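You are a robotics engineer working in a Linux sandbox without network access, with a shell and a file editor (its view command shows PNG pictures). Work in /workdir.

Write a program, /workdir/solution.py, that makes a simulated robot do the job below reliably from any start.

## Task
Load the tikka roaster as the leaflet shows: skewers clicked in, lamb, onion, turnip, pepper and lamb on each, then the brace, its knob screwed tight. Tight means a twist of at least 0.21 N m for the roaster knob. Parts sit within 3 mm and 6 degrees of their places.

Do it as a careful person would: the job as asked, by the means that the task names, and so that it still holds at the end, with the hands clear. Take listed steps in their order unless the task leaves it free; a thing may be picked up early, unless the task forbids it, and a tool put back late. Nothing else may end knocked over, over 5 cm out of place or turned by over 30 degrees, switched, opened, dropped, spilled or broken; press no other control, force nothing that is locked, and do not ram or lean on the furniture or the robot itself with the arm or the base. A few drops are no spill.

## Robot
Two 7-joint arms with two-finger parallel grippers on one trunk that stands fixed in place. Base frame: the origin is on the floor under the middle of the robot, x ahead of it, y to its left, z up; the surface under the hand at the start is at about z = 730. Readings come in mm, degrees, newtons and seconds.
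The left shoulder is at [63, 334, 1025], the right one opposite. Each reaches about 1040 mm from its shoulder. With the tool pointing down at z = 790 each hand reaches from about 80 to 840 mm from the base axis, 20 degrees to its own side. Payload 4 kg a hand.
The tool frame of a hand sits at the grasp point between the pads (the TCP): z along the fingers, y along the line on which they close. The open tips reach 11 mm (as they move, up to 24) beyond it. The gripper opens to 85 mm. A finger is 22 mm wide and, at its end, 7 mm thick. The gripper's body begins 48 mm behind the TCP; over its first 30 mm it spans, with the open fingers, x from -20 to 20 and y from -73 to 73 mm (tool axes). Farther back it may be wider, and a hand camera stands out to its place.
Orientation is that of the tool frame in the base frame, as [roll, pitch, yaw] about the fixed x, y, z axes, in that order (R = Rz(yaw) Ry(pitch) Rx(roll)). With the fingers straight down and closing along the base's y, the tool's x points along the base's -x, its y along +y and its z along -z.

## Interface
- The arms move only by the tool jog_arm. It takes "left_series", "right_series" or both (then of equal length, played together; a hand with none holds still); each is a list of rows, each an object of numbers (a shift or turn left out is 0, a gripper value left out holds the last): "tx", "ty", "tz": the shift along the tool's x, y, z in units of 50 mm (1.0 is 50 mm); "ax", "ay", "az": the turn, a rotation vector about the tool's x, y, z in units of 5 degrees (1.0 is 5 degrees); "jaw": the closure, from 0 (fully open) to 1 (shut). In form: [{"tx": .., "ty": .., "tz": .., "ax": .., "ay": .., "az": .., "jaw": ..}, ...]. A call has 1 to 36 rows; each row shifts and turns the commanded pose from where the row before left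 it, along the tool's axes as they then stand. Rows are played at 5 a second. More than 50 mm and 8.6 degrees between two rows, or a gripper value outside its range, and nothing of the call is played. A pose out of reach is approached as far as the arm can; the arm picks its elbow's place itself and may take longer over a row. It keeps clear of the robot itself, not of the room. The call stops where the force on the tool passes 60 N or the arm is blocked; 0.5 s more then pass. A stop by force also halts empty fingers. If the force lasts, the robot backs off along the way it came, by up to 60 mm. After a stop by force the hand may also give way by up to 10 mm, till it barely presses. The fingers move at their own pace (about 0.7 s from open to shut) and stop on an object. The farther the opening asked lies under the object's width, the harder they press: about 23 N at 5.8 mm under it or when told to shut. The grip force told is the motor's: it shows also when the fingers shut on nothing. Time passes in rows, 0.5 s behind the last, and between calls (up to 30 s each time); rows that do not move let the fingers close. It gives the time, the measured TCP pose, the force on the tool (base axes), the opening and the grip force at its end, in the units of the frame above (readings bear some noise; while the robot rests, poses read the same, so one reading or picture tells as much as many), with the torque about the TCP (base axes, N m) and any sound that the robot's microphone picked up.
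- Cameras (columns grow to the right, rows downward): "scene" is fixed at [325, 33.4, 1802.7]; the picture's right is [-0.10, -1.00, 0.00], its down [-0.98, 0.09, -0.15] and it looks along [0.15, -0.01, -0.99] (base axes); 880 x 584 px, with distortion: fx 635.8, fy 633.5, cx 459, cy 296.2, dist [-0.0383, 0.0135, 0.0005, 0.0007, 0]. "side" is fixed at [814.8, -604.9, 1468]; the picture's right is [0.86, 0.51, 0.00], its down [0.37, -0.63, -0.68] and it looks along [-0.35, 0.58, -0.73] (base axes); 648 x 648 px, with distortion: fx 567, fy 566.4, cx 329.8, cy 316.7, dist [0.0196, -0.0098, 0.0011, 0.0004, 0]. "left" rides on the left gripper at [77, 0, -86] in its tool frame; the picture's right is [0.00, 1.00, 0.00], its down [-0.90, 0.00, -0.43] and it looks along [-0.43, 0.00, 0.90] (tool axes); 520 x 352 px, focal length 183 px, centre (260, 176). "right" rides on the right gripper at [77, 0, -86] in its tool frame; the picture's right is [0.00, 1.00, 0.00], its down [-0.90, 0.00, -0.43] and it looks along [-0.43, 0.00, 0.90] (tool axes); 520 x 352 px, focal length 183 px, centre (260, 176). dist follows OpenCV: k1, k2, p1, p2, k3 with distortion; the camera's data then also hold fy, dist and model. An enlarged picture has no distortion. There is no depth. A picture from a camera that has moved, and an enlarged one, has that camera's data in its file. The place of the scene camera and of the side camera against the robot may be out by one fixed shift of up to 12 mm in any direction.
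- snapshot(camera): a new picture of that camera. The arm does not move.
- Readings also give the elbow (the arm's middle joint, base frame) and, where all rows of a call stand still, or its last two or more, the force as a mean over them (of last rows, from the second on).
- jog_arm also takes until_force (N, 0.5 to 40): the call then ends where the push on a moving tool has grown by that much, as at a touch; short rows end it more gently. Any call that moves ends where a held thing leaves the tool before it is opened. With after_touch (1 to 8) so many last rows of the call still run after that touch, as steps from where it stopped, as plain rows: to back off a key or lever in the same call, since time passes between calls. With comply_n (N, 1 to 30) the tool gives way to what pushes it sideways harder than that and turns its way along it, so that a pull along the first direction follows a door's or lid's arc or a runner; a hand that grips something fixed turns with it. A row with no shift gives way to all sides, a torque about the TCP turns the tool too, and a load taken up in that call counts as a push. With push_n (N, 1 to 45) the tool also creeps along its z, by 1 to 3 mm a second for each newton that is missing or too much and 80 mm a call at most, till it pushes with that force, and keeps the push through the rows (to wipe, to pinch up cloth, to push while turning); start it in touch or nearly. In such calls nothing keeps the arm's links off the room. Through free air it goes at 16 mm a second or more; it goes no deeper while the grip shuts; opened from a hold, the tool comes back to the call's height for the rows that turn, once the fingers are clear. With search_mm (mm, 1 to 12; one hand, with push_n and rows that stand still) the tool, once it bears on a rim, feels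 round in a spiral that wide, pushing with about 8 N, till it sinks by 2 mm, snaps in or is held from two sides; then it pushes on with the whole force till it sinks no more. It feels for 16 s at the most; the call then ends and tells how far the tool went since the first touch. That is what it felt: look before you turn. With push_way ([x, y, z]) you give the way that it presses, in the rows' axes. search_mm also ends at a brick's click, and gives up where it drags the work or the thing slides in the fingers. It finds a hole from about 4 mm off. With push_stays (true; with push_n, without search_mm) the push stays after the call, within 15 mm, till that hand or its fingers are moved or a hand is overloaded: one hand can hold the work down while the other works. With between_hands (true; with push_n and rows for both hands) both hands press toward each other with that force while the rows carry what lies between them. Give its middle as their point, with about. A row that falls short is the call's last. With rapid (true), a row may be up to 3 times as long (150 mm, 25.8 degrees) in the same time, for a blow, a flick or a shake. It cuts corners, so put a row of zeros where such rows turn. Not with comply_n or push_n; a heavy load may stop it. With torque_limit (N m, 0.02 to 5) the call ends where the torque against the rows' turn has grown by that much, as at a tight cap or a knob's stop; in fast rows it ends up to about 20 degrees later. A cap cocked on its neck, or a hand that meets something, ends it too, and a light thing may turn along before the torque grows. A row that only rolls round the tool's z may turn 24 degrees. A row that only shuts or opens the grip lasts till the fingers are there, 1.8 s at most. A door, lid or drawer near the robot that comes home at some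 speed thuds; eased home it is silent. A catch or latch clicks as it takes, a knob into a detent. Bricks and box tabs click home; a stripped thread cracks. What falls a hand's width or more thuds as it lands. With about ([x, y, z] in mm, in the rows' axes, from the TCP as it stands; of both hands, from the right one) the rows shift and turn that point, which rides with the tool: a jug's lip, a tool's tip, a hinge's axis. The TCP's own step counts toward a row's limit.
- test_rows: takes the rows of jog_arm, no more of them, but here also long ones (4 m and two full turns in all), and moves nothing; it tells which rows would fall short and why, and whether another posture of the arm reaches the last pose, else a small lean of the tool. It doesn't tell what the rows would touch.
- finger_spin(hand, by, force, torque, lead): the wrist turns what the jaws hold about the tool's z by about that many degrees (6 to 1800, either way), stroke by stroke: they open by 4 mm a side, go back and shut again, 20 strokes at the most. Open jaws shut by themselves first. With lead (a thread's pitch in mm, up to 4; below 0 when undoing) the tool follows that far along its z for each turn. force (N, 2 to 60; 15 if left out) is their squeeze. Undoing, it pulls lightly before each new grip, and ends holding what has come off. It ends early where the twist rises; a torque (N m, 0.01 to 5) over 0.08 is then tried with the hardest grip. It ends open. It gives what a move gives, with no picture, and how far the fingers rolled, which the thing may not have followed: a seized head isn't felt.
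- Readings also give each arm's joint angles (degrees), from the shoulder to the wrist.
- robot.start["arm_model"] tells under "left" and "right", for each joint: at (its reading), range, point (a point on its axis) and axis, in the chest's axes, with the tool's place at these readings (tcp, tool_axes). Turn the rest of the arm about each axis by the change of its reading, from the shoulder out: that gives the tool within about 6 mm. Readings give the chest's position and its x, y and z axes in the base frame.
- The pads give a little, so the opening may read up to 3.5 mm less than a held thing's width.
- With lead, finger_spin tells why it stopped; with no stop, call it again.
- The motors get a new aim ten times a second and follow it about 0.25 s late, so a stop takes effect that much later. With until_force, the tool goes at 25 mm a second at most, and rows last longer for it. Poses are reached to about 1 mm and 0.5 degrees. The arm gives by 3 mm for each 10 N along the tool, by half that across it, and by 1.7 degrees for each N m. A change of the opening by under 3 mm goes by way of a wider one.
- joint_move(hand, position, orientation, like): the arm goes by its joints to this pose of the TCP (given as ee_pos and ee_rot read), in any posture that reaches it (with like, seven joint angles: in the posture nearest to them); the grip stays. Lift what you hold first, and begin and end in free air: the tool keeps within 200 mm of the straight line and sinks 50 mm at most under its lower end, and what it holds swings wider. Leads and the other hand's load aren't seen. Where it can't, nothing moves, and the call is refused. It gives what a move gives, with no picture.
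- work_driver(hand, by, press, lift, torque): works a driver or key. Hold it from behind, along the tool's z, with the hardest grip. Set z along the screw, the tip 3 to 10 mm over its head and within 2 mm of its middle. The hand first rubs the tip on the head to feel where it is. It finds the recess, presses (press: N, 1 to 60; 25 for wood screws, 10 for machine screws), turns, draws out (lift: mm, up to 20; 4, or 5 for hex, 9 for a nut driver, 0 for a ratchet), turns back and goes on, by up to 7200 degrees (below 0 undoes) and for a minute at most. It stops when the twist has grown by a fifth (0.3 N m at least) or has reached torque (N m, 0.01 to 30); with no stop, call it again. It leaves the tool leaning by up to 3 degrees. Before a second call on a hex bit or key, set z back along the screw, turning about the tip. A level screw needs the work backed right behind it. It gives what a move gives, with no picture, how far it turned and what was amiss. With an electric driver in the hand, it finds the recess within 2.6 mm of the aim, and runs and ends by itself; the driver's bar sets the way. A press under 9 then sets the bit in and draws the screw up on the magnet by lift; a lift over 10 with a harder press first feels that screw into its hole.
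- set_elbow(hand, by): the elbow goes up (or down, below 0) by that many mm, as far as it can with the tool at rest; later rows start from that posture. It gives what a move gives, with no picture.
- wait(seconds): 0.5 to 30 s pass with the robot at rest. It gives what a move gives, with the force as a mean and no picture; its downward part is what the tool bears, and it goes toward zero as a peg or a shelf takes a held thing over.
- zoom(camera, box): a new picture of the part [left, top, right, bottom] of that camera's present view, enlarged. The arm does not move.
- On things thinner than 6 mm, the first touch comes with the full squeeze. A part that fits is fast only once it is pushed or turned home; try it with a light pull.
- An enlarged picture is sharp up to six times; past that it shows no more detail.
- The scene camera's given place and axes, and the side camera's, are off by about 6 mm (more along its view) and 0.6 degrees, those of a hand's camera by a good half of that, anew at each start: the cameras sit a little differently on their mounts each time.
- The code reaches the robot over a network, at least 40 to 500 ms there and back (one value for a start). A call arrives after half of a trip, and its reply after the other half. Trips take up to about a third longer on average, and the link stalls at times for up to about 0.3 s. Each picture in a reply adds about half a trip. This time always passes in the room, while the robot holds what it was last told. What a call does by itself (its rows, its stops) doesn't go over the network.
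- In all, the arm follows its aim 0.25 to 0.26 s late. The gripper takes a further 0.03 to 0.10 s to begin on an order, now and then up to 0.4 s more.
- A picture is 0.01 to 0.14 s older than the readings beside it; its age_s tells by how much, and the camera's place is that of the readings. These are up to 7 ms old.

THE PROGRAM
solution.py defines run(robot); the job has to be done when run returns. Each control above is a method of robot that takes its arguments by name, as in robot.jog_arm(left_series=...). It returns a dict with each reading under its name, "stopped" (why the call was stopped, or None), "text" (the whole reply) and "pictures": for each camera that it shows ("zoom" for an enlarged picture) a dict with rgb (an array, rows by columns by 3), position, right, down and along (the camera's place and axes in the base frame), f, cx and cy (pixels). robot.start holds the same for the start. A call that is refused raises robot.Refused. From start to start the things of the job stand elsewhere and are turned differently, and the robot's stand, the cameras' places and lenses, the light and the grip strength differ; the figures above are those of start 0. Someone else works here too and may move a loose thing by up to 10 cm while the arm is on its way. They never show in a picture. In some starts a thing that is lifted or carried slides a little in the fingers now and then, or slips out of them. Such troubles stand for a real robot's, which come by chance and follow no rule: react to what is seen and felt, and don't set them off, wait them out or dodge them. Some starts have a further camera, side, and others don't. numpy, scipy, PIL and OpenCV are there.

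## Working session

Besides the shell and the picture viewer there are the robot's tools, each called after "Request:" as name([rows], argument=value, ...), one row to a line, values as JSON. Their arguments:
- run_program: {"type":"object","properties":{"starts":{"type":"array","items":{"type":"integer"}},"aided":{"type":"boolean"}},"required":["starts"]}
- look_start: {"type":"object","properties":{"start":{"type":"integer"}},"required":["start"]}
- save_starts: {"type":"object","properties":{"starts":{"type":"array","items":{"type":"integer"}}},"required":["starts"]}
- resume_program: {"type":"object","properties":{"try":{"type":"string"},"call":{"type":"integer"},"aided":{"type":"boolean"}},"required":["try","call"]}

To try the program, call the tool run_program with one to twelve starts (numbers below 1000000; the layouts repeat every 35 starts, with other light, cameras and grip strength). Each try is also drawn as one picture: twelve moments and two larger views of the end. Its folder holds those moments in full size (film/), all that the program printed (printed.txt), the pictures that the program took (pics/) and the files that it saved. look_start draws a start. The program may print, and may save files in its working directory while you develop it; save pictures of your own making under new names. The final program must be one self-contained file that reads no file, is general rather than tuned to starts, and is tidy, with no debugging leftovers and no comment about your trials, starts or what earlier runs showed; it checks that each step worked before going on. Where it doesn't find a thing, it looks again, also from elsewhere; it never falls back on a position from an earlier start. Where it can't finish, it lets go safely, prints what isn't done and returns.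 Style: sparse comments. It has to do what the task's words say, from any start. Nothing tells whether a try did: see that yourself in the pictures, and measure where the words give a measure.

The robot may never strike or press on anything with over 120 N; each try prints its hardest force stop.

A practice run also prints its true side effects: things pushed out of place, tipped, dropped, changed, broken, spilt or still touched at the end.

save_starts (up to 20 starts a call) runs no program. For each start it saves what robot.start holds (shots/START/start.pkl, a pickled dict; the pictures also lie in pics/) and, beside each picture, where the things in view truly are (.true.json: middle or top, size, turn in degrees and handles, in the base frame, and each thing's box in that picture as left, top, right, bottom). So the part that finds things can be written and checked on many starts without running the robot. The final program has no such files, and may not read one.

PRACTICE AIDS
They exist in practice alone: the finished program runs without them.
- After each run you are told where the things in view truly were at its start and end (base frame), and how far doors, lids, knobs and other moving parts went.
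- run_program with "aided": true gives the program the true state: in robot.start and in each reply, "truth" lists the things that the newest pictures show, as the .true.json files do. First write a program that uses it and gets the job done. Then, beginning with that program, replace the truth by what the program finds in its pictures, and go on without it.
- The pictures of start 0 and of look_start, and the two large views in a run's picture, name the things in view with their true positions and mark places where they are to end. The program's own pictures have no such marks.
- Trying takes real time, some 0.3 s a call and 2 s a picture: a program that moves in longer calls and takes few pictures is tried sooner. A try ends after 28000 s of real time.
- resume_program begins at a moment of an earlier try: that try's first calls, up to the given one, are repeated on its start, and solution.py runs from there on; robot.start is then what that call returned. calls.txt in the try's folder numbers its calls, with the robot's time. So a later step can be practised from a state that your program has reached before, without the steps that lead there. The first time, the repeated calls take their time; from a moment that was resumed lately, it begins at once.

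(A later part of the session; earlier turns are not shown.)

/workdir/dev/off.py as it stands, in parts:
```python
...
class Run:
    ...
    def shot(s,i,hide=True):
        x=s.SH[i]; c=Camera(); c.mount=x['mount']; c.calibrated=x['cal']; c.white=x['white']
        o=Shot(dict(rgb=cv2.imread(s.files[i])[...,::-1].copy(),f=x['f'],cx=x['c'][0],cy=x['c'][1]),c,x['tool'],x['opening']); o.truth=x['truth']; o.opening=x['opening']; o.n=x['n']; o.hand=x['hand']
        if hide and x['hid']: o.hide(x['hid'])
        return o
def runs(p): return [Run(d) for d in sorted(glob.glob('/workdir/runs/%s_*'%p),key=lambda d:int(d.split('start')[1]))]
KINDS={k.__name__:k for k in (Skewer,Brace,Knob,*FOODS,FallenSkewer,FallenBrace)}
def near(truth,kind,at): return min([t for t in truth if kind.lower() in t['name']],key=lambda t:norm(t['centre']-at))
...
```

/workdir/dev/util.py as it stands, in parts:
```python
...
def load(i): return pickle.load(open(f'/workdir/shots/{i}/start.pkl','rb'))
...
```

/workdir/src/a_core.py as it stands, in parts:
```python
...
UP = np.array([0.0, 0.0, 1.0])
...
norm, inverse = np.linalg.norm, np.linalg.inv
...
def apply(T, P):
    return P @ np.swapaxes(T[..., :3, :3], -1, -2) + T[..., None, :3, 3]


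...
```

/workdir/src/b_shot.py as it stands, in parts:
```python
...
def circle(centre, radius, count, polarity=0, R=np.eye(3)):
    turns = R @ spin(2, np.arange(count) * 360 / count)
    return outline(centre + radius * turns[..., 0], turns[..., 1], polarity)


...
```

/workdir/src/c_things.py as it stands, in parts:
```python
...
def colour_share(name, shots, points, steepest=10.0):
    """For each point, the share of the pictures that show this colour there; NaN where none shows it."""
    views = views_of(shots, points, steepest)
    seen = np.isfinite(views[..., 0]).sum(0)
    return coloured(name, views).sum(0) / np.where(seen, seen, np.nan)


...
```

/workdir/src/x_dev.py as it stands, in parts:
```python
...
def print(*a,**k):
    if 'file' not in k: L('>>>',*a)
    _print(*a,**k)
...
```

```bash
cd /workdir; cat src/g_plan.py src/x_dev.py; cat build.sh
```

```text
SAFE, HOVER = TABLE + 185, TABLE + 220
FAR = 25.0


def gaps(poses, boxes, obstacles):
    """The least distance, up to FAR, between boxes set at each of the poses and the balls."""
    flat = poses.reshape(-1, 4, 4).astype(np.float32)
    least = np.full(len(flat), FAR)
    low, high = boxes[:, 0].min(0) - FAR - 12, boxes[:, 1].max(0) + FAR + 12
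    for first in range(0, len(flat), 200):
        some = flat[first:first + 200]
        local = (obstacles[:, :3].astype(np.float32) - some[:, None, :3, 3]) @ some[:, :3, :3]
        i, j = np.nonzero(((local > low) & (local < high)).all(-1))
        beyond = np.abs(local[i, j, None] - boxes.mean(1)) - np.ptp(boxes, axis=1) / 2
        distance = norm(np.maximum(beyond, 0), axis=-1) + np.minimum(beyond.max(-1), 0)
        np.minimum.at(least, first + i, distance.min(1) - obstacles[j, 3])
    return least.reshape(poses.shape[:-2])


def crowding(gap):
    return (over(6, gap) / 3) ** 2 + over(FAR, gap) / 80


def extremities(opening, part=None, held=None):
    """Corners of the hand and of its load, in the tool frame."""
    hand = box_corners(hand_boxes(opening)).reshape(-1, 3)
    if part is None:
        return hand
    load = apply(held, part.hulls.reshape(-1, 3))
    return np.concatenate([np.broadcast_to(hand, load.shape[:-2] + hand.shape), load], -2)


def raised(tools, corners, way=UP, level=HOVER):
    """The tool poses, moved along a way until all corners are above a level."""
    short = level - apply(tools, corners)[..., 2].min(-1)
    return shifted(tools, (over(short, 0) / way[..., 2])[..., None] * way)


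def between(a, b, count):
    """Poses from a to b, which are turned alike."""
    return a + np.linspace(0, 1, count).reshape((-1,) + (1,) * a.ndim) * (b - a)


def viewpoint(target, R, ahead, height, aside=0.0):
    """Tool poses at a height from which the camera sees a target so many degrees ahead of straight down."""
    camera = R @ MOUNT[:3, 3]
    forward = unit(np.cross(UP, R[..., 1]))
    drop = (height + camera[..., 2] - target[..., 2])[..., None]
    eye = target + drop * (UP - np.tan(np.radians(ahead))[..., None] * forward) + aside * R[..., 1]
    return frame(eye - camera, R)


class Planner:
    """Rates ways to move; a cost under 1 is easy, over 10 is hardly possible."""

    def __init__(self, scene, arms):
        self.scene, self.arms = scene, arms

    def other_arm_gap(self, arm, wrist, tools):
        other = self.arms[self.arms[0] is arm]
        hand = np.linspace(tools[..., :3, 3], wrist, 3)
        return norm(hand[..., None, :] - other.parked, axis=-1).min((0, -1))

    def posture_cost(self, arm, postures):
        elbow, wrist, tools = arm.kinematics.forward(postures)
        elbow_gap = self.scene.wall_gap(elbow)
        terms = [over(140, elbow_gap) / 40 + over(100, elbow_gap) / 8, over(90, self.scene.wall_gap(wrist)) / 15,
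                 over(170, elbow[..., 1] * arm.side) / 80, over(220, wrist[..., 0]) / 50,
                 over(225, self.other_arm_gap(arm, wrist, tools)) / 12, postures[..., 5] < 0]
        return arm.kinematics.strain(postures) + sum(term ** 2 for term in terms)

    def ease(self, arm, path):
        """Postures at the first of a path's poses (its first axis), and their costs along all of it."""
        postures = arm.kinematics.postures(path)
        cost = self.posture_cost(arm, postures).max(0) + (over(np.ptp(postures, axis=0).max(-1), 70) / 30) ** 2
        return postures[0], cost + np.abs(postures[0] - arm.joints).max(-1) / 400

    def clearance(self, tools, opening, obstacles):
        boxes = hand_boxes(opening)
        corners = apply(tools, box_corners(boxes).reshape(-1, 3))
        flat = np.minimum(self.scene.wall_gap(corners).min(-1) + 2, corners[..., 80:, 2].min(-1) - BOARD)
        return np.minimum(gaps(tools, boxes, obstacles), flat)

    def route_cost(self, arm, start, end):
        """The cost of going straight by the joints between postures."""
        on_way = np.linspace(*np.broadcast_arrays(start, end), 13)
        elbow, wrist, tools = arm.kinematics.forward(on_way)
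        corners = apply(tools, extremities(arm.opening, arm.load, arm.load and arm.load.held))
        at = tools[..., :3, 3]
        terms = [over(SAFE, corners[..., 2].min(-1)) / 8, over(np.minimum(at[0], at[-1])[..., 2] - at[..., 2], 35) / 8,
                 over(norm(at - between(at[0], at[-1], 13), axis=-1), 130) / 30]
        for room in (self.scene.wall_gap(corners).min(-1), self.scene.wall_gap(elbow) - 80,
                     self.scene.wall_gap(wrist) - 55, self.other_arm_gap(arm, wrist, tools) - 190, at[..., 0] - 175,
                     gaps(tools, hand_boxes(arm.opening), self.scene.furniture()[::3])):
            terms.append(over(np.minimum(np.minimum(room[0], room[-1]), FAR), room) / 6)
        return sum(term ** 2 for term in terms).max(0) + np.abs(end - start).max(-1) / 400

    def stations(self, arm):
        """Easy postures in the open to pass through, with their costs."""
        at = grid(np.array([490, 150 * arm.side, HOVER + 150]), (70, 70), 140)
        poses = frame(at[:, :, None, None], down(np.arange(0, 360, 45)[:, None], np.array([0, 25])))
        postures = arm.kinematics.postures(poses)[..., ::2, :].reshape(-1, 7)
        cost = self.posture_cost(arm, postures)
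        fair = np.flatnonzero(cost < 2)
        fair = fair[::len(fair) // 120 + 1]
        return postures[fair], cost[fair] + 0.3

    def route(self, arm, path, roundabout=False):
        """Postures that lead to the start of a path, by way of one or two in the open if need be."""
        ends, end_cost = self.ease(arm, path)
        fair = np.argsort(end_cost)[:5]
        ends, end_cost = ends[fair], end_cost[fair]
        direct = end_cost + self.route_cost(arm, arm.joints, ends) + 100 * roundabout
        routes = [(direct.min(), [ends[direct.argmin()]])]
        if direct.min() > end_cost[0] + 1:
            stops, cost = self.stations(arm)
            there = cost + self.route_cost(arm, arm.joints, stops)
            onward = cost[:, None] + end_cost + self.route_cost(arm, stops[:, None], ends)
            end, onward = ends[onward.argmin(1)], onward.min(1)
            i = (there + onward - cost).argmin()
            routes.append((there[i] + onward[i] - cost[i], [stops[i], end[i]]))
            first, last = np.argsort(there)[:10], np.argsort(onward)[:10]
            total = there[first, None] + self.route_cost(arm, stops[first, None], stops[last]) + onward[last]
            i, j = np.unravel_index(total.argmin(), total.shape)
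            routes.append((total[i, j], [stops[first[i]], stops[last[j]], end[last[j]]]))
        return min(routes, key=lambda route: route[0])[1]

    def grips(self, part, handle, skew, extra):
        """Ways to take a part: the opening, the paths (hover, near, grip), the part in the hand, and the costs."""
        poses = part.pose @ frame(R=part.turns)
        R = poses[:, None, :3, :3] @ skew @ down(0, np.array(list(part.tilts), float))
        turn, tilt, floor = np.nonzero(((R[..., 2, 2] < -0.45) & (np.abs(R[..., 2, 1]) < 0.62))[..., None]
                                       & np.ones(len(part.floors), bool))
        if not len(turn):
            return
        poses, R, floors = poses[turn], R[turn, tilt], np.array(part.floors)[floor] + part.clearance
        handle = apply(poses, handle[None])[:, 0]
        across = np.clip(-12 * R[:, 2, 0], -6, 6) * (not part.firm)
        span = part.span(frame(R=skew.T))
        obstacles = self.scene.obstacles(part)
        for margin, cost in part.margins.items():
            opening = span + margin
            lowest = -11 * np.abs(R[:, 2, 0]) - across * R[:, 2, 0] - (opening / 2 + 6) * np.abs(R[:, 2, 1])
            depth = np.maximum(fingertip(span) + (floors - handle[:, 2] - lowest) / -R[:, 2, 2], 8)
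            grip = frame(handle - across[:, None] * R[..., 0] - depth[:, None] * R[..., 2], R)
            held = inverse(grip) @ poses
            near = shifted(grip, 48 * unit(UP - R[:, 2, 1:2] * R[..., 1]))
            cost = cost + np.array(list(part.tilts.values()))[tilt] + extra
            cost += (over(depth, 21) / 2.5) ** 2 + (R[:, 2, 1] / 0.35) ** 2
            cost += crowding(self.clearance(between(near, grip, 4), opening, obstacles).min(0))
            cost += np.minimum((over(1, gaps(grip, hand_boxes(opening), part.bumps)) / 2.5) ** 2, 4)
            for missed in self.scene.missed(part):
                cost += 3 * (R[..., 1] @ missed[:3, 1]) ** 4 * np.maximum(R[..., 2] @ missed[:3, 2], 0) ** 4
            fair = np.flatnonzero(cost < 20)
            for way in (np.broadcast_to(UP, (len(fair), 3)), -R[fair, :, 2]) if len(fair) else ():
                hover = raised(near[fair], extremities(opening, part, held[fair]), way)
                rising = between(hover, near[fair], 9)
                gap = np.minimum(self.clearance(rising, opening + 10, obstacles),
                                 gaps(rising @ held[fair], part.box[None], obstacles)).min(0)
                yield opening, np.array([hover, near[fair], grip[fair]]), held[fair], cost[fair] + crowding(gap) / 2

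    def options(self, part, hold, keen):
        for opening, paths, held, cost in self.grips(part, *hold):
            for arm in self.arms:
                turn = norm(paths[0, :, :3, :3] - arm.tool[:3, :3], axis=(1, 2))
                total = cost + self.ease(arm, paths)[1].min(-1) + keen * (2 if arm.resting else np.minimum(2 * turn, 1))
                for i in np.flatnonzero(total < 25):
                    yield Plan(total[i], arm=arm, opening=opening, path=paths[:, i], held=held[i], handle=hold[0])

    def picking(self, part, goal, keen=0.2):
        """The best arm and grip for a part; relay tells that it has to be put down on the way.
        keen is what it costs to turn a hand, or to call on one that rests."""
        best, known = Plan(np.inf), {}
        for hold in part.holds:
            if best.cost < hold[2] + 1:
                continue
            for plan in sorted(self.options(part, hold, keen), key=lambda plan: plan.cost):
                if plan.cost >= best.cost:
                    break
                way = plan.arm, *plan.held[:3, 2].round(2), *plan.handle
                if way not in known:
                    known[way] = self.placing(plan.arm, part, plan.held, goal).cost
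                plan.relay = known[way] > 5
                plan.cost += min(known[way], 5)
                best = min(best, plan, key=lambda plan: plan.cost)
        return best

    def placing(self, arm, part, held, goal):
        """The best seat for a part held like this, the way there (look, over, above, low), and the height to let go."""
        seated = goal.base.pose @ goal.seats @ inverse(held)
        R, span = seated[:, :3, :3], part.span(held)
        corners = extremities(span, part, held)
        tilt = np.degrees(np.arctan2(R[:, 2, 0], -R[:, 2, 2]))
        ahead = np.clip(np.clip(tilt - 12, -5, 32), tilt - 55, tilt + 10)
        look = raised(viewpoint(goal.base.at + RIM * UP, R, ahead, HOVER), corners)
        above = shifted(seated, (goal.rise + 12) * UP)
        way = np.array([look, raised(above, corners, level=SAFE + 5), above, shifted(seated, goal.slack / 2 * UP)])
        cost = goal.costs + self.ease(arm, way)[1].min(-1)
        cost += 100 * (isinstance(part, Knob) and goal.base is self.scene.roaster and held[2, 2] > -0.995)
        cost -= norm(seated[:, :2, 3] - arm.kinematics.shoulder[:2], axis=-1) / 1000 - 0.7
        fair = np.argsort(cost)[:24]
        obstacles = self.scene.obstacles(part)
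        cost = cost[fair] + crowding(self.clearance(between(way[0, fair], way[1, fair], 3), span, obstacles).min(0) - 8)
        heights = np.linspace(goal.rise + 12, 0, int(goal.rise / 8) + 3)
        lowered = shifted(seated[fair, None], heights[:, None] * UP)
        gap = np.minimum.accumulate(self.clearance(lowered, span + 9, obstacles), 1)
        total = cost[:, None] + crowding(gap) + (heights / 90) ** 2 + 100 * (heights > goal.slack)
        i, j = np.unravel_index(total.argmin(), total.shape)
        path = np.array([*way[:3, fair[i]], lowered[i, j]])
        return Plan(total[i, j], seat=goal.seats[fair[i]], height=heights[j], path=path)

    def best_view(self, arm, poses, cost=0.0):
        cost = cost + self.ease(arm, poses[None])[1].min(-1)
        return poses[(cost + crowding(self.clearance(poses, arm.opening, self.scene.furniture()) - 15)).argmin()]


class Plan:
    def __init__(self, cost, **details):
        self.cost = cost
        self.__dict__.update(details)

import pickle, time, traceback, copy, sys, warnings
np.set_printoptions(suppress=True,precision=1,linewidth=200)
warnings.simplefilter('ignore')
LIMIT=1700; EV=[]; SH=[]; LOGF=open('log.txt','w'); ST={'t':0,'n':0,'truth':None,'pics':0}
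def L(*a): print('%6.1f %4d'%(ST['t'],ST['n']),*a,file=LOGF,flush=True)
_print=print
def print(*a,**k):
    if 'file' not in k: L('>>>',*a)
    _print(*a,**k)
def wrap(cls,name):
    def deco(f):
        orig=getattr(cls,name); setattr(cls,name,lambda *a,**k:f(orig,*a,**k))
    return deco
def ptxt(T): return '%s h%.0f t%.0f'%(T[:3,3],bearing(T[:3,0]),np.degrees(np.arctan2(T[2,0],-T[2,2])))
def tru(part):
    T=[t for t in ST['truth'] or [] if part.kind in t['name']]
    if not T: return ''
    t=min(T,key=lambda t:norm(t['centre']-part.at)); return 'err %s tilt %s'%(part.at-t['centre'],t['tilt'])
CALLS=[]; CMD={}
def stk(s): return [None if x is None else [p.kind for p in x] for x in s.stacks]
@wrap(Arm,'call')
def _(f,s,c,**k):
    if ST['t']>LIMIT: raise TimeoutError
    try: r=f(s,c,**k)
    except s.robot.Refused as e: L('REFUSED',c,e,{a:np.round(b) for a,b in k.items() if a in('position','like')},s.joints); raise
    ST['t']=r.get('t',ST['t']); ST['n']+=1; ST['truth']=r.get('truth') if r.get('pictures') else ST['truth']
    if c=='joint_move': CMD[s.name]=frame(k['position'],Rotation.from_euler('xyz',k['orientation'],degrees=True).as_matrix())
    if c=='jog_arm':
        for row in k[s.name+'_series']:
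            v=np.array([row.get(a,0) for a in AXES]); CMD[s.name]=CMD.get(s.name,s.tool)@frame(v[:3]*50,rotation(v[3:]*5))
    if r.get('stopped') or c=='finger_spin': CMD[s.name]=s.tool
    CALLS.append((ST['n'],s.name,c,dict(k,cmd=CMD.get(s.name),tool=s.tool,text=r['text'] if r.get('stopped') or c=='finger_spin' else None),{a:b for a,b in r.items() if a.startswith(s.name) or a in('t','stopped')}))
    h=[l for l in r['text'].splitlines() if l.startswith('heard') or 'reach' in l or 'fingers rolled' in l]
    if h or r.get('stopped'): L('  ',c,*h,'|',str(r.get('stopped')).replace('the force on the tool changed by as much as was asked','touch').split('; the commanded')[0],s.tool[:3,3],'F',s.reading('force'))
    return r
@wrap(Arm,'look')
def _(f,s,*a,**k):
    o=f(s,*a,**k); o.i=len(SH); SH.append(dict(n=ST['n'],hand=s.name,tool=o.tool,opening=s.opening,mount=s.camera.mount,cal=s.camera.calibrated,cam=s.camera,f=o.f,c=o.centre,truth=ST['truth'],hid=[])); return o
@wrap(Shot,'hide')
def _(f,s,b):
    if hasattr(s,'i'): SH[s.i]['hid']+=list(b)
    return f(s,b)
@wrap(Arm,'swing')
def _(f,s,T,q):
    t=ST['t']; q0=s.joints; f(s,T,q); L('  swing',s.name[0],ptxt(T),'dq %.0f off %.0f dt %.1f'%(abs(q-q0).max(),abs(q-s.joints).max(),ST['t']-t))
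@wrap(Arm,'grasp')
def _(f,s,p):
    try: f(s,p)
    finally: L('  grasp',p.kind,'w %.1f F %.1f'%(s.opening,s.squeeze),'force',s.reading('force'))
_fo=fit_outline; Q=[]
def fit_outline(*a):
    x,q=_fo(*a); Q.append(round(float(q),2)); return x,q
def ev(name,obj,before,shots,res,**k): EV.append(dict(name=name,kind=type(obj).__name__,before=before,after=obj.pose,shots=[s.i for s in shots],res=res,**k))
for K in (Skewer,Brace,Knob,Piece,Fallen):
    @wrap(K,'locate')
    def _(f,s,sc,shots):
        b=s.pose; Q.clear(); r=f(s,sc,shots); ev('locate',s,b,shots,r,roaster=sc.roaster.pose,stacks=stk(sc.roaster),leaflet=sc.leaflet); L('  locate',s.kind,r,s.at,'d',s.at-b[:3,3],'lean %.0f'%lean(s.pose),Q,tru(s),'pic',shots[-1].i); return r
@wrap(Part,'follow')
def _(f,s,shot):
        b=s.pose; Q.clear(); r=f(s,shot); ev('follow',s,b,[shot],r); L('  follow',s.kind,'SLID'*int(s.pose is not b),'d',(s.at-b[:3,3])@shot.tool[:3,:3],'turn',turn_between(b,s.pose),Q,tru(s),'pic',shot.i); return r
@wrap(Piece,'measure')
def _(f,s,shots):
    r=f(s,shots); Q.append('m%.2f l%.0f'%(r,lean(s.pose))); return r
@wrap(Roaster,'fit')
def _(f,s,shots,*a,**k):
    b=s.pose; r=f(s,shots,*a,**k); ev('roaster',s,b,shots,r,stacks=stk(s),braced=s.braced)
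    L('  roaster q %.2f'%r,s.at[:2],'d',(s.at-b[:3,3])[:2],'%.1f'%turn_between(b,s.pose)[2],'pic',shots[-1].i); return r
@wrap(Roaster,'calibrate')
def _(f,s,cam,shots):
    Q.clear(); r=f(s,cam,shots); e=inverse(MOUNT)@cam.mount; ev('cal',s,s.pose,shots,r); L('calibrate',r,Q,s.at,'%.1f'%bearing(s.pose[:3,0]),e[:3,3],turn_between(MOUNT,cam.mount)); return r
@wrap(Job,'confirm')
def _(f,s):
    part=s.entering[1]; Q.clear(); r=f(s); L('  confirm',part.kind,r,Q[-2:],'pic',len(SH)-1); EV.append(dict(name='confirm',kind=type(part).__name__,after=part.pose,shots=[len(SH)-1],res=r)); return r
@wrap(Planner,'picking')
def _(f,s,part,goal,*a):
    t=time.time(); p=f(s,part,goal,*a); L('  picking',part.kind,'cost %.2f'%p.cost,*((p.arm.name[0],ptxt(p.path[2]),'open %.0f'%p.opening,'held',p.held[:3,3],'skew %.0f'%((bearing(p.held[1,:3])+45)%90-45),'RELAY'*int(p.relay)) if p.cost<1e9 else ()),'%.1fs'%(time.time()-t))
    if p.cost>4: EV.append(dict(name='hard',scene=copy.deepcopy(s.scene),part=s.scene.parts.index(part),readings={a:b for a,b in s.arms[0].readings.items() if a not in('pictures','truth')}))
    return p
@wrap(Planner,'route')
def _(f,s,arm,path,*a):
    t=time.time(); r=f(s,arm,path,*a); q=arm.joints; c=[]
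    for p in r: c.append(round(float(s.route_cost(arm,q,p[None])[0]),1)); q=p
    if len(r)>1 or max(c)>1.5: L('  route',c,'end %.1f'%s.posture_cost(arm,q),arm.joints.round(),q.round(),'%.1fs'%(time.time()-t))
    return r
@wrap(Job,'enter')
def _(f,s,arm,part,goal,seated,h):
    e0=(arm.tool-seated)[:2,3]; r=f(s,arm,part,goal,seated,h); L('  enter',part.kind,r,arm.name[0],ptxt(seated),'want %.0f got %.1f'%(h,arm.tool[2,3]-seated[2,3]),'side',e0,(arm.tool-seated)[:2,3],'F',arm.reading('force'),'sq %.0f'%arm.squeeze); return r
@wrap(Job,'choose')
def _(f,s,kind):
    p=f(s,kind); L('CHOOSE',type(p).__name__,p.at,'doubt %.2f lean %.0f'%(s.scene.doubt(p),lean(p.pose)),'left',len(s.roaster.lacking())); return p
@wrap(Job,'take')
def _(f,s,arm,part,plan):
    ST['grip']=plan.path[2]; return f(s,arm,part,plan)
@wrap(Arm,'grasp')
def _(f,s,p): L('  at grip off',(s.tool-ST['grip'])[:3,3]); return f(s,p)
@wrap(Job,'take_stock')
def _(f,s,*a):
    f(s,*a); L('stock',*['%s%s%.1f'%(p.kind[:3],p.at[:2].round().astype(int),p.doubt) for p in s.scene.parts])
@wrap(Job,'put_down')
def _(f,s,arm): L('PUTDOWN',arm.load.kind); return f(s,arm)
@wrap(Job,'photograph')
def _(f,s): L('SURVEY'); return f(s)
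@wrap(Job,'look_again')
def _(f,s,kind,point):
    L('LOOK',kind.kind,point); t=time.time(); n=len(SH); f(s,kind,point); F=[p for p in s.scene.parts if isinstance(p,kind)]
    EV.append(dict(name='again',kind=kind.__name__,point=point,shots=list(range(n,len(SH))),found=[(type(p).__name__,p.pose,p.doubt) for p in F],roaster=s.roaster.pose,stacks=stk(s.roaster),leaflet=s.scene.leaflet,wall=s.scene.wall))
    L('  found',*['%s%s%.1f'%(type(p).__name__,p.middle.round().astype(int),s.scene.doubt(p)) for p in F],'pic',n,'%.0fs'%(time.time()-t))
DROPS={}; RNG=np.random.default_rng()
@wrap(Job,'bring')
def _(f,s,arm,plan,goal,*a):
    k=arm.load.kind
    if DROPS.get(k,0)>0:
        DROPS[k]-=1; u=RNG.random()
        if u<0.2: pass
        elif u<0.45: s.travel(arm,plan.path); arm.move((shifted(arm.tool,np.r_[RNG.uniform(-120,30),RNG.uniform(-150,150),0]),40))
        else:
            s.travel(arm,plan.path); v=RNG.uniform(0,1.6); p=plan.path
            arm.move(*([(p[0]+v*(p[1]-p[0]),35)] if v<1 else [(p[1],35),(p[1]+(v-1)*(p[2]-p[1]),25)]))
            if v>1: arm.way_out=[p[2],p[1]]
        L('FORCED DROP',k,arm.load.at); arm.set_opening(arm.opening+12); arm.play([{}]*4)
    return f(s,arm,plan,goal,*a)
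_run=run
def run(robot):
    t=time.time()
    try: _run(robot)
    except Exception: L('CRASH',traceback.format_exc()); _print(traceback.format_exc()[-600:])
    L('END real %.0f'%(time.time()-t))
    for x in SH: x['white']=x.pop('cam').white
    for e in EV:
        if 'scene' in e:
            sc=e['scene']; d=dict(vars(sc)); d['parts']=[(type(p).__name__,dict(vars(p))) for p in sc.parts]; d['misses']=[]; d['roaster']=dict(vars(sc.roaster),stacks=stk(sc.roaster)); e['scene']=d
    pickle.dump((SH,EV,CALLS),open('dev.pkl','wb'))
    _print('\n'*3000)
#!/bin/bash
# build.sh [dev [extra python]]
cd /workdir; cat src/[a-w]_*.py > solution.py
if [ "$1" = dev ]; then cat src/x_dev.py >> solution.py; echo "$2" >> solution.py; fi
python -m py_compile solution.py && wc -l solution.py
```

```bash
cd /workdir; grep -nE "PUTDOWN" runs/01[89]_start*/log.txt | cut -c1-100; echo; grep -B14 -A10 PUTDOWN runs/019_start22/log.txt | grep -v "roaster q" | cut -c1-190 | head -40; echo; for f in runs/019_start*/log.txt; do grep -m1 "roaster q" $f | cut -c12-40; done | tr '\n' ' '; cat dev/off.py
```

```text
runs/018_start1/log.txt:330:1172.2  613 PUTDOWN knob
runs/018_start21/log.txt:343: 952.3  629 PUTDOWN knob
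runs/018_start25/log.txt:365:1221.7  676 PUTDOWN knob
runs/018_start29/log.txt:334: 947.6  612 PUTDOWN knob
runs/018_start3/log.txt:341: 979.9  639 PUTDOWN knob
runs/019_start0/log.txt:340: 980.1  630 PUTDOWN knob
runs/019_start12/log.txt:88: 243.2  156 PUTDOWN skewer
runs/019_start19/log.txt:151: 465.2  297 PUTDOWN lamb
runs/019_start19/log.txt:399:1216.4  763 PUTDOWN knob
runs/019_start2/log.txt:352:1219.2  649 PUTDOWN knob
runs/019_start22/log.txt:116: 365.3  208 PUTDOWN lamb
runs/019_start22/log.txt:124: 381.3  216 PUTDOWN lamb
runs/019_start22/log.txt:130: 389.8  222 PUTDOWN lamb
runs/019_start22/log.txt:134: 397.1  227 PUTDOWN lamb
runs/019_start22/log.txt:138: 404.4  232 PUTDOWN lamb
runs/019_start22/log.txt:144: 411.9  238 PUTDOWN lamb
runs/019_start22/log.txt:148: 419.2  243 PUTDOWN lamb
runs/019_start22/log.txt:152: 426.6  248 PUTDOWN lamb
runs/019_start22/log.txt:159: 434.8  254 PUTDOWN lamb
runs/019_start34/log.txt:156: 466.4  289 PUTDOWN lamb
runs/019_start6/log.txt:247: 738.0  366 PUTDOWN turnip
runs/019_start6/log.txt:255: 738.0  366 PUTDOWN turnip
runs/019_start6/log.txt:263: 738.0  366 PUTDOWN turnip
runs/019_start6/log.txt:271: 738.0  366 PUTDOWN turnip
runs/019_start6/log.txt:279: 738.0  366 PUTDOWN turnip
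runs/019_start6/log.txt:287: 738.0  366 PUTDOWN turnip
runs/019_start6/log.txt:295: 738.0  366 PUTDOWN turnip
runs/019_start6/log.txt:303: 738.0  366 PUTDOWN turnip
runs/019_start6/log.txt:311: 738.0  366 PUTDOWN turnip
runs/019_start6/log.txt:319: 738.0  366 PUTDOWN turnip
runs/019_start6/log.txt:328: 738.0  366 PUTDOWN turnip
runs/019_start6/log.txt:336: 738.0  366 PUTDOWN turnip

 328.0  190   confirm lamb True [0.73] pic 59
 328.0  190 CHOOSE Lamb [620. 198. 744.] doubt 0.49 lean 63 left 15
 328.0  190   picking lamb cost 9.19 l [612.2 204.6 763.7] h45 t7 open 34 held [-1.2  0.  22.2] skew -4 RELAY 4.0s
 328.0  190   route [0.1, 0.2] end 0.0 [  47.   21.  -23.  111.   58.   60. -118.] [ 33.  31.  36.  88. -43.  48. -24.] 0.4s
 334.5  192   swing l [ 560.  220. 1100.] h45 t25 dq 42 off 0 dt 6.5
 339.4  194   swing l [651.1 161.6 992.6] h45 t7 dq 68 off 2 dt 4.9
 340.9  198   locate lamb True [620.1 196.3 744.9] d [ 0.1 -1.7  0.9] lean 57 ['m0.53 l57'] err [-0.9  0.3 -3.1] tilt 59 pic 62
 340.9  198   picking lamb cost 11.67 l [616.9 203.5 767.6] h128 t-33 open 41 held [ 6.   0.  23.3] skew 0 RELAY 4.7s
 349.4  200   swing l [619.7 205.5 995.6] h128 t-33 dq 74 off 2 dt 8.5
 351.4  202   locate lamb True [620.1 197.1 749. ] d [0.  0.8 4. ] lean 56 ['m0.92 l56'] err [-0.9  1.1  1. ] tilt 59 pic 63
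 351.4  202   picking lamb cost 12.91 l [617.7 201.6 767.1] h131 t-34 open 41 held [ 6.  -0.  17.9] skew 0 RELAY 3.0s
 360.8  206   at grip off [ 0.9  1.3 -0.3]
 362.4  207   grasp lamb w 32.2 F 9.0 force [0.2 0.5 0.4]
 365.3  208 PUTDOWN lamb
 365.3  208   route [0.1, 0.2] end 3.6 [ 20.  31.  36.  90. -56.  65. -91.] [  -5.   61.  -11.   76.  -29.  122. -152.] 0.4s
 369.5  210   swing l [ 560.  220. 1100.] h90 t-0 dq 40 off 1 dt 4.2
 375.0  212   swing l [358.4 191.1 989.2] h116 t85 dq 61 off 17 dt 5.5
 377.5  213    jog_arm | stopped in row 6 (left hand): the arm was blocked (upper arm on something outside) [359.2 190.4 880.3] F [ 0.1 -0.3 -1.6]
 377.5  213 >>> Trying again: the left hand didn't get where it was sent.
 381.3  216    jog_arm | stopped in row 2 (left hand): the arm was blocked (upper arm on something outside) [ 354.6  185.8 1019.4] F [-0.3  1.  -0.4]
 381.3  216 >>> Trying again: the left hand didn't get where it was sent.
 381.3  216 PUTDOWN lamb
 383.5  218   swing l [358.4 191.1 989.2] h116 t85 dq 25 off 17 dt 2.2
 385.9  219    jog_arm | stopped in row 6 (left hand): the arm was blocked [359.3 188.3 879.2] F [-0.1  0.5  0.2]
 385.9  219 >>> Trying again: the left hand didn't get where it was sent.
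 389.8  222    jog_arm | stopped in row 2 (left hand): the arm was blocked (upper arm on something outside) [ 353.9  184.6 1022.3] F [ 0.1 -0.3  0.3]
 389.8  222 >>> Trying again: the left hand didn't get where it was sent.
 389.8  222 PUTDOWN lamb
 392.0  224   swing l [358.4 191.1 989.2] h116 t85 dq 26 off 17 dt 2.2
 394.4  225    jog_arm | stopped in row 6 (left hand): the arm was blocked (upper arm on something outside) [358.3 191.9 877.4] F [ 0.5  0.2 -1.3]
 394.4  225 >>> Trying again: the left hand didn't get where it was sent.
 397.1  227 PUTDOWN lamb
 399.3  229   swing l [358.4 191.1 989.2] h116 t85 dq 25 off 17 dt 2.2
 401.7  230    jog_arm | stopped in row 6 (left hand): the arm was blocked (upper arm on something outside) [358.7 188.9 881.1] F [ 0.1 -0.8  0. ]
 401.7  230 >>> Trying again: the left hand didn't get where it was sent.
 404.4  232 PUTDOWN lamb
 406.5  234   swing l [358.4 191.1 989.2] h116 t85 dq 24 off 17 dt 2.1
 408.1  235    jog_arm | stopped in row 5 (left hand): the arm was blocked (upper arm on something outside) [359.6 190.7 887.7] F [-0.5 -0.6  0. ]
 408.1  235 >>> Trying again: the left hand didn't get where it was sent.
 411.9  238    jog_arm | stopped in row 2 (left hand): the arm was blocked (upper arm on something outside) [ 354.6  182.6 1020.5] F [-0.1  0.  -0.4]

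   roaster q 0.67 [567.6  81.    roaster q 0.52 [615.4  88.    roaster q 0.45 [581.6  91.    roaster q 0.36 [592.3  89.    roaster q 0.47 [549.4  75.    roaster q 0.54 [568.8 129.    roaster q 0.46 [565.1  78.    roaster q 0.43 [574.7 196.    roaster q 0.56 [569.5 130.    roaster q 0.42 [566.1  87.    roaster q 0.45 [567.8  83.    roaster q 0.31 [563.5  83. import sys,os,glob,pickle,json,time,warnings
sys.path.insert(0,'/workdir/dev')
from util import montage,gam,data
import numpy as np
np.set_printoptions(suppress=True,precision=2,linewidth=170)
for f in sorted(glob.glob('/workdir/src/[a-w]_*.py')): exec(compile(open(f).read(),f,'exec'))
warnings.simplefilter('ignore')
RUNS=sorted(glob.glob('/workdir/runs/01[34]_*'))
def shots(d,cal=True):
    S,L=data(d); cams={h:Camera() for h in ('left','right')}; out=[]
    if cal and os.path.exists(d+'/mount.pkl'):
        for h,m in pickle.load(open(d+'/mount.pkl','rb')).items(): cams[h].mount=m; cams[h].calibrated=True
    for h in cams:
        G=grid(np.array([380,100,730.]),(110,330),8); cams[h].white=np.nanmedian(np.vstack([Shot(c,cams[h],c['T'],c['w']).colours(G).reshape(-1,3) for c in S if c['hand']==h and c['tag']=='survey']),0).astype(np.float32)
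    for c in S:
        if c['hand']=='scene': continue
        s=Shot(c,cams[c['hand']],c['T'],c['w']); s.tag=c['tag']; s.hand=c['hand']; s.thing=c.get('thing'); s.truth=c['truth']; out.append(s)
    return out,cams,[c['truth'] for c in S if c['hand']=='scene']
def draw(s,P=None,k=1,col=(255,0,0),im=None,mask=False):
    if im is None:
        im=gam(s.rgb).copy()
        if mask: im[np.isnan(s.log[...,0])]+=np.uint8([0,40,0])
        im=cv2.resize(im,None,fx=k,fy=k,interpolation=cv2.INTER_AREA if k<1 else cv2.INTER_CUBIC)
    if P is not None:
        for u in s.project(np.asarray(P)[...,:3].reshape(-1,3)):
            if np.isfinite(u).all() and abs(u).max()<5000: cv2.circle(im,tuple(np.int32((u*k-.5)*16)),12,col,-1,cv2.LINE_AA,4)
    return im
class Run:
    def __init__(s,d):
        s.d=d=d if '/' in d else '/workdir/runs/'+d.replace('_','_start'); s.SH,s.EV,s.CALLS=pickle.load(open(d+'/dev.pkl','rb'))
        s.files=sorted([f for f in glob.glob(d+'/pics/*.png') if '/000_' not in f],key=lambda f:int(os.path.basename(f).split('_')[0])); s.name=d.split('start')[1]
    def shot(s,i,hide=True):
        x=s.SH[i]; c=Camera(); c.mount=x['mount']; c.calibrated=x['cal']; c.white=x['white']
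        o=Shot(dict(rgb=cv2.imread(s.files[i])[...,::-1].copy(),f=x['f'],cx=x['c'][0],cy=x['c'][1]),c,x['tool'],x['opening']); o.truth=x['truth']; o.opening=x['opening']; o.n=x['n']; o.hand=x['hand']
        if hide and x['hid']: o.hide(x['hid'])
        return o
def runs(p): return [Run(d) for d in sorted(glob.glob('/workdir/runs/%s_*'%p),key=lambda d:int(d.split('start')[1]))]
KINDS={k.__name__:k for k in (Skewer,Brace,Knob,*FOODS,FallenSkewer,FallenBrace)}
def near(truth,kind,at): return min([t for t in truth if kind.lower() in t['name']],key=lambda t:norm(t['centre']-at))
def rebuild(e):
    d=e['scene']; sc=Scene(None); sc.__dict__.update(d); r=Roaster(); r.__dict__.update(d['roaster'])
    r.stacks=[None if x is None else [globals()[k.capitalize()](np.eye(4)) for k in x] for x in r.stacks]; sc.roaster=r; sc.parts=[]; sc.misses=[]
    for k,v in d['parts']:
        p=KINDS[k](v['pose']); p.__dict__.update({a:b for a,b in v.items() if a in('doubt','floors','bumps')}); sc.parts.append(p)
    rd=dict(e['readings']); arms=[Arm(None,rd,n) for n in('right','left')]
    return sc,arms,Planner(sc,arms),sc.parts[e['part']]
def ptxt(T): return '%s h%.0f t%.0f'%(T[:3,3].round(),bearing(T[:3,0]),np.degrees(np.arctan2(T[2,0],-T[2,2])))

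def scene_of(e):
    sc=Scene(e.get('wall',frame([0,490,730]))); sc.leaflet=e['leaflet']; sc.roaster.pose=e['roaster']
    sc.roaster.stacks=[None if x is None else [globals()[k.capitalize()](np.eye(4)) for k in x] for x in e['stacks']]; return sc
```

```bash
cd /workdir; grep -h "follow" runs/01[89]_start*/log.txt | awk '{print $4, ($5=="SLID")}' | sort | uniq -c; grep "SLID" runs/01[89]_start*/log.txt | grep -v brace | sed 's/runs.//; s/.log.txt//' | cut -c1-170; grep "enter skewer" runs/01[89]_start*/log.txt | grep -vE "got -?[0-3]\." | sed 's/runs.//; s/.log.txt//'| cut -c1-170; grep "left the fingers" runs/01[89]_start*/log.txt
```

```text
      2 brace 0
     14 brace 1
     13 knob 0
    137 lamb 0
      6 lamb 1
     59 onion 0
      1 onion 1
     54 pepper 0
     76 skewer 0
      2 skewer 1
     56 turnip 0
      1 turnip 1
018_start18: 737.2  357   follow turnip SLID d [-1.5  0.2 -0.8] turn [ 0.1  0.7 -0.2] [0.88] err [0.4 0.1 0.5] tilt 1 pic 104
018_start18:1121.3  573   follow lamb SLID d [ 1.5 -0.2  0.3] turn [-0.6  0.4  0.4] [0.6] err [ 0.1 -0.7  1.7] tilt 4 pic 160
018_start21: 374.5  223   follow lamb SLID d [-1.5 -0.2 -0.8] turn [-0.2  0.6 -0.2] [0.88] err [-0.5  0.5  0.1] tilt 0 pic 69
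019_start0: 251.3  151   follow lamb SLID d [1.6 0.  1.9] turn [ 0.4 -0.6 -0.8] [0.74] err [0.7 0.2 0. ] tilt 178 pic 48
019_start12: 177.2  110   follow skewer SLID d [-6.9  0.  -2.7] turn [-0.   3.8  0. ] [0.74]  pic 37
019_start19: 672.5  418   follow onion SLID d [-1.6  0.3 -0.5] turn [ 0.1 -0.   0.2] [0.52] err [ 0.7 -0.8  0. ] tilt 0 pic 132
019_start2: 160.0   81   follow skewer SLID d [ 9.1 -0.1  3. ] turn [ 0.1 -4.9 -0. ] [0.61]  pic 27
019_start34: 289.5  162   follow lamb SLID d [ 1.1 -0.4  1.2] turn [-0.   0.3  0. ] [0.73] err [ 0.8  1.1 -1.6] tilt 178 pic 53
019_start34: 408.9  233   follow lamb SLID d [-1.2 -0.2 -1. ] turn [ 0.   0.4 -0.3] [0.52] err [-0.1  0.3  0.3] tilt 1 pic 73
019_start34: 466.4  281   follow lamb SLID d [-1.2 -0.3 -1. ] turn [-0.   0.4 -0.3] [0.52] err [-0.1  0.5 -0.2] tilt 0 pic 96
019_start11: 122.8   70   enter skewer True r [566.6  60.7 883.1] h72 t20 want 0 got 13.3 side [0.2 0.1] [-0.3  0.4] F [-0.6 -0.1  2. ] sq 34
019_start12: 159.6   96   enter skewer False r [526.6  94.1 881.8] h41 t20 want 0 got 15.4 side [0.7 0.6] [1.1 0.4] F [ 0.2 -0.8 -8.5] sq 28
019_start12: 172.8  106   enter skewer False r [526.4  93.5 881.8] h41 t20 want 0 got 24.8 side [0.6 0.8] [2.9 2.4] F [-0.2 -0.9  0.5] sq 27
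019_start12: 183.5  115   enter skewer False r [525.8  92.8 881.6] h41 t24 want 0 got 24.8 side [-0.1  0.2] [2.6 1. ] F [0.1 0.5 0.3] sq 28
019_start12: 196.3  124   enter skewer False r [527.9  95.1 881.8] h41 t20 want 0 got 12.0 side [ 0.4 -0.4] [0.8 0.9] F [1.1 0.6 0.1] sq 28
019_start12: 209.9  133   enter skewer False r [524.4  91.9 881.8] h41 t20 want 0 got 9.2 side [-0.1 -0.1] [2.4 2.6] F [-0.1 -0.2  1.1] sq 28
019_start12: 224.3  143   enter skewer False r [530.2  96.8 881.8] h41 t20 want 0 got 10.9 side [-0.1  0.5] [ 0.8 -0.5] F [ 0.3 -0.8 -1.1] sq 28
019_start12: 239.9  154   enter skewer False r [522.5  89.9 881.8] h41 t20 want 0 got 10.7 side [-0.6  0.7] [0.8 0.3] F [-0.1  0.4 -0.1] sq 28
019_start2: 170.7   88   enter skewer False r [511.7 128.2 882.8] h43 t15 want 0 got 26.0 side [0.1 0.5] [2.6 2.8] F [0.2 0.8 1.6] sq 35
019_start2: 187.0   98   enter skewer True r [511.1 128.  882.4] h43 t20 want 0 got 12.6 side [-0.1  0.1] [-1.  -0.8] F [-2.6 -0.9  0.3] sq 35
runs/018_start16/log.txt: 208.1  122 >>> Trying again: the skewer left the fingers.
runs/019_start11/log.txt: 958.2  626 >>> Trying again: the brace left the fingers.
runs/019_start34/log.txt: 628.5  359 >>> Trying again: the onion left the fingers.
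runs/019_start5/log.txt:1167.9  737 >>> Trying again: the brace left the fingers.
```

```bash
cd /workdir; python - <<'E'
import pickle,glob
s=pickle.load(open(sorted(glob.glob('shots/*/start.pkl'))[0],'rb'))
m=s['arm_model']['left']
print(m.keys() if hasattr(m,'keys') else type(m))
for j in m['joints']: print(j['range'])
E
awk '$1>600 && $1<632' runs/019_start34/log.txt | grep -vE "route" | cut -c1-170; awk '$1>940 && $1<960' runs/019_start11/log.txt | cut -c1-170;  awk '$1>1130 && $1<1170' runs/019_start5/log.txt | cut -c1-170; grep -h "grasp brace" runs/01[89]*/log.txt | awk '{print $6,$8}' | tr '\n' ';'
```

```text
dict_keys(['at', 'range', 'point', 'axis', 'slides', 'tcp', 'tool_axes'])
 601.2  343   roaster q 0.87 [541.5 120. ] d [-0.7  0.3] 0.1 pic 115
 601.2  343   confirm lamb True [0.87] pic 115
 601.2  343 CHOOSE Onion [ 550. -242.  744.] doubt 0.12 lean 13 left 14
 601.2  343   picking onion cost 1.07 r [ 549.1 -246.1  762.1] h132 t22 open 50 held [-4.5 -0.  18. ] skew 0  1.2s
 607.1  345   swing r [ 605.2 -201.8  981.5] h132 t22 dq 54 off 1 dt 5.9
 609.0  349   locate onion True [ 552. -241.  741.] d [ 2.  1. -3.] lean 15 ['m0.43 l15'] err [0. 0. 3.] tilt 0 pic 118
 609.0  349   picking onion cost 0.86 r [ 552.3 -242.4  757.7] h127 t15 open 50 held [-3.1  0.  16.5] skew -0  1.0s
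 614.3  352   locate onion True [ 551.8 -240.8  740.2] d [-0.2  0.2 -0.8] lean 16 ['m0.55 l16'] err [-0.2  0.2  2.2] tilt 0 pic 119
 614.3  352   picking onion cost 3.12 r [ 549.5 -245.4  762.2] h131 t12 open 50 held [-2.4  0.  22.5] skew 0  2.9s
 624.4  356   at grip off [ 0.3 -0.1  0.3]
 627.2  358   grasp onion w 32.9 F 10.7 force [ 0.  -2.1  4.7]
 628.5  359    jog_arm | stopped in row 3 (right hand): the held thing left the tool [ 550.1 -245.   775.5] F [-1.1  0.7  0.9]
 628.5  359 >>> Trying again: the onion left the fingers.
 940.9  613   swing l [740.2 375.2 975.7] h24 t24 dq 107 off 1 dt 7.4
 942.3  617   locate brace True [804.7 316.2 751.2] d [ 0.7  0.2 -1.2] lean 0 [0.8, 0.99]  pic 178
 942.3  617   picking brace cost 2.18 l [771.6 302.  772.5] h23 t12 open 26 held [30.7 -0.  28.3] skew 0  0.1s
 946.0  620   locate brace True [804.6 316.6 752.2] d [-0.1  0.4  1. ] lean 0 [0.75, 0.94]  pic 179
 946.0  620   picking brace cost 2.01 l [771.5 302.3 773.6] h23 t12 open 26 held [30.7  0.  28.4] skew 0  0.1s
 954.2  624   at grip off [-1.3  0.2 -3.2]
 955.7  625   grasp brace w 12.1 F 37.1 force [ 0.5 -0.1  2.9]
 958.2  626    jog_arm | stopped in row 10 (left hand): the held thing left the tool [749.3 290.5 943.7] F [ 2.  -0.5  5.5]
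 958.2  626 >>> Trying again: the brace left the fingers.
1133.3  711   swing l [594.3 235.4 975.7] h-16 t24 dq 49 off 3 dt 4.6
1135.1  715   locate brace True [721.4 283.8 752.3] d [-0.6  1.8 -0.1] lean 0 [0.75, 0.92]  pic 216
1135.1  715   picking brace cost 1.45 l [691.4 291.5 771.8] h-14 t-0 open 26 held [31.   0.  19.5] skew 0  0.1s
1140.1  717   swing l [691.4 291.5 973.5] h-14 t-0 dq 54 off 0 dt 5.0
1142.0  719   locate brace True [721.4 283.8 752.5] d [-0.1  0.   0.2] lean 0 [0.74, 0.79]  pic 217
1142.0  719   picking brace cost 0.89 l [691.3 291.5 772. ] h-14 t0 open 26 held [31.   0.  19.5] skew 0  0.1s
1148.5  722    jog_arm | stopped in row 7 (left hand): touch [691.3 291.9 771.8] F [-0.2  0.   0.4]
1149.5  723   at grip off [-0.   0.4  1. ]
1151.0  724   grasp brace w 12.1 F 24.6 force [ 0.5  0.  -0.1]
1157.2  727   swing l [518.6  80.5 974.6] h0 t0 dq 36 off 1 dt 3.7
1157.2  728   follow brace  d [0. 0. 0.] turn [0. 0. 0.] [0.76]  pic 218
1157.2  729   roaster q 0.75 [570.7  80.4] d [0.5 0.2] -0.0 pic 219
1159.4  731   roaster q 0.62 [570.7  80.3] d [-0.1 -0.2] 0.0 pic 220
1165.5  735    jog_arm | stopped in row 9 (left hand): touch [540.9  80.4 923.6] F [-0.5 -0.2  0.4]
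1165.5  735   enter brace False l [539.5  80.1 906.6] h0 t0 want 0 got 17.0 side [-0.5 -0. ] [1.4 0.3] F [-0.5 -0.2  0.4] sq 25
1165.5  735 >>> The brace didn't go in; looking again.
1167.9  737    jog_arm | stopped in row 1 (left hand): the held thing left the tool [538.7  80.4 945.4] F [-0.1  0.  -0.1]
1167.9  737 >>> Trying again: the brace left the fingers.
11.8 41.2;12.0 40.6;11.8 20.6;11.8 26.8;11.9 30.7;12.1 42.4;12.0 44.7;12.0 27.6;12.0 22.9;11.8 23.0;12.1 37.1;12.0 28.0;12.2 37.5;12.0 42.6;12.1 41.8;12.1 24.1;12.1 24.6;Traceback (most recent call last):
  File "<stdin>", line 5, in <module>
KeyError: 'joints'
```

```bash
cd /workdir; python - <<'E'
import pickle,glob
s=pickle.load(open(sorted(glob.glob('shots/*/start.pkl'))[0],'rb'))
print(s['arm_model']['left']['range'])
E
cat dev/ed.py; cd dev; cat > s30.py <<'E'
from off import *
out=[]
for b in ('018','019'):
  for r in runs(b):
    for e in r.EV:
        if e['name']=='confirm' and e['kind'] in ('Lamb','Onion','Turnip','Pepper'):
            s=r.shot(e['shots'][0]); p=KINDS[e['kind']](e['after'])
            v=[]
            for radii in ((8,10,12),(10,13),(13,),(15,)):
                ring=np.vstack([circle((p.height/2-1)*UP,x,24)[:,:3] for x in radii])
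                v.append(np.nanmean(colour_share(p.kind,[s],apply(p.pose,ring))))
            t=near(s.truth,p.kind,p.at) if s.truth else None
            err=norm(t['centre']-p.at) if t else -1
            out.append((b,r.name,p.kind,e['res'],e['shots'][0],err,*v))
import collections
for k in ('lamb','onion','turnip','pepper'):
    A=np.array([o[6:] for o in out if o[2]==k and o[5]<6]); print(k,len(A),'min',A.min(0),'p5',np.percentile(A,5,axis=0),'med',np.median(A,0))
for o in out:
    if o[5]>=6 or o[7]<0.6: print(*o[:5],np.round(o[5:],2))
E
export OMP_NUM_THREADS=1 OPENBLAS_NUM_THREADS=1; python s30.py
```

```text
[[-175.0, 175.0], [-126.0, 126.0], [-175.0, 175.0], [2.0, 145.0], [-175.0, 175.0], [-117.0, 117.0], [-175.0, 175.0]]
def sub(f,a,b):
    f='/workdir/src/'+[x for x in __import__('os').listdir('/workdir/src') if x.startswith(f+'_')][0]
    s=open(f).read(); assert s.count(a)==1,(f,s.count(a),a); open(f,'w').write(s.replace(a,b))
def cut(f,a,b,new):
    """replace from the start of a up to (not including) b"""
    f='/workdir/src/'+[x for x in __import__('os').listdir('/workdir/src') if x.startswith(f+'_')][0]
    s=open(f).read(); assert s.count(a)==1,(f,s.count(a),a); i=s.index(a); j=len(s) if b is None else s.index(b,i+1); open(f,'w').write(s[:i]+new+s[j:])
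lamb 113 min [0.65 0.65 0.62 0.62] p5 [0.87 0.9  0.83 0.79] med [0.99 0.98 1.   0.96]
onion 60 min [0.78 0.79 0.79 0.71] p5 [0.97 0.96 0.96 0.79] med [1. 1. 1. 1.]
turnip 57 min [0.93 0.92 0.92 0.67] p5 [0.93 0.94 0.92 0.71] med [1.   1.   1.   0.83]
pepper 54 min [0.89 0.92 0.92 0.79] p5 [0.9  0.92 0.92 0.86] med [0.95 0.94 0.94 0.96]
019 14 lamb True 161 [90.79  0.81  0.67  0.42  0.08]
019 14 lamb False 171 [90.37  0.    0.    0.    0.  ]
019 14 lamb False 197 [90.54  0.    0.    0.    0.  ]
```

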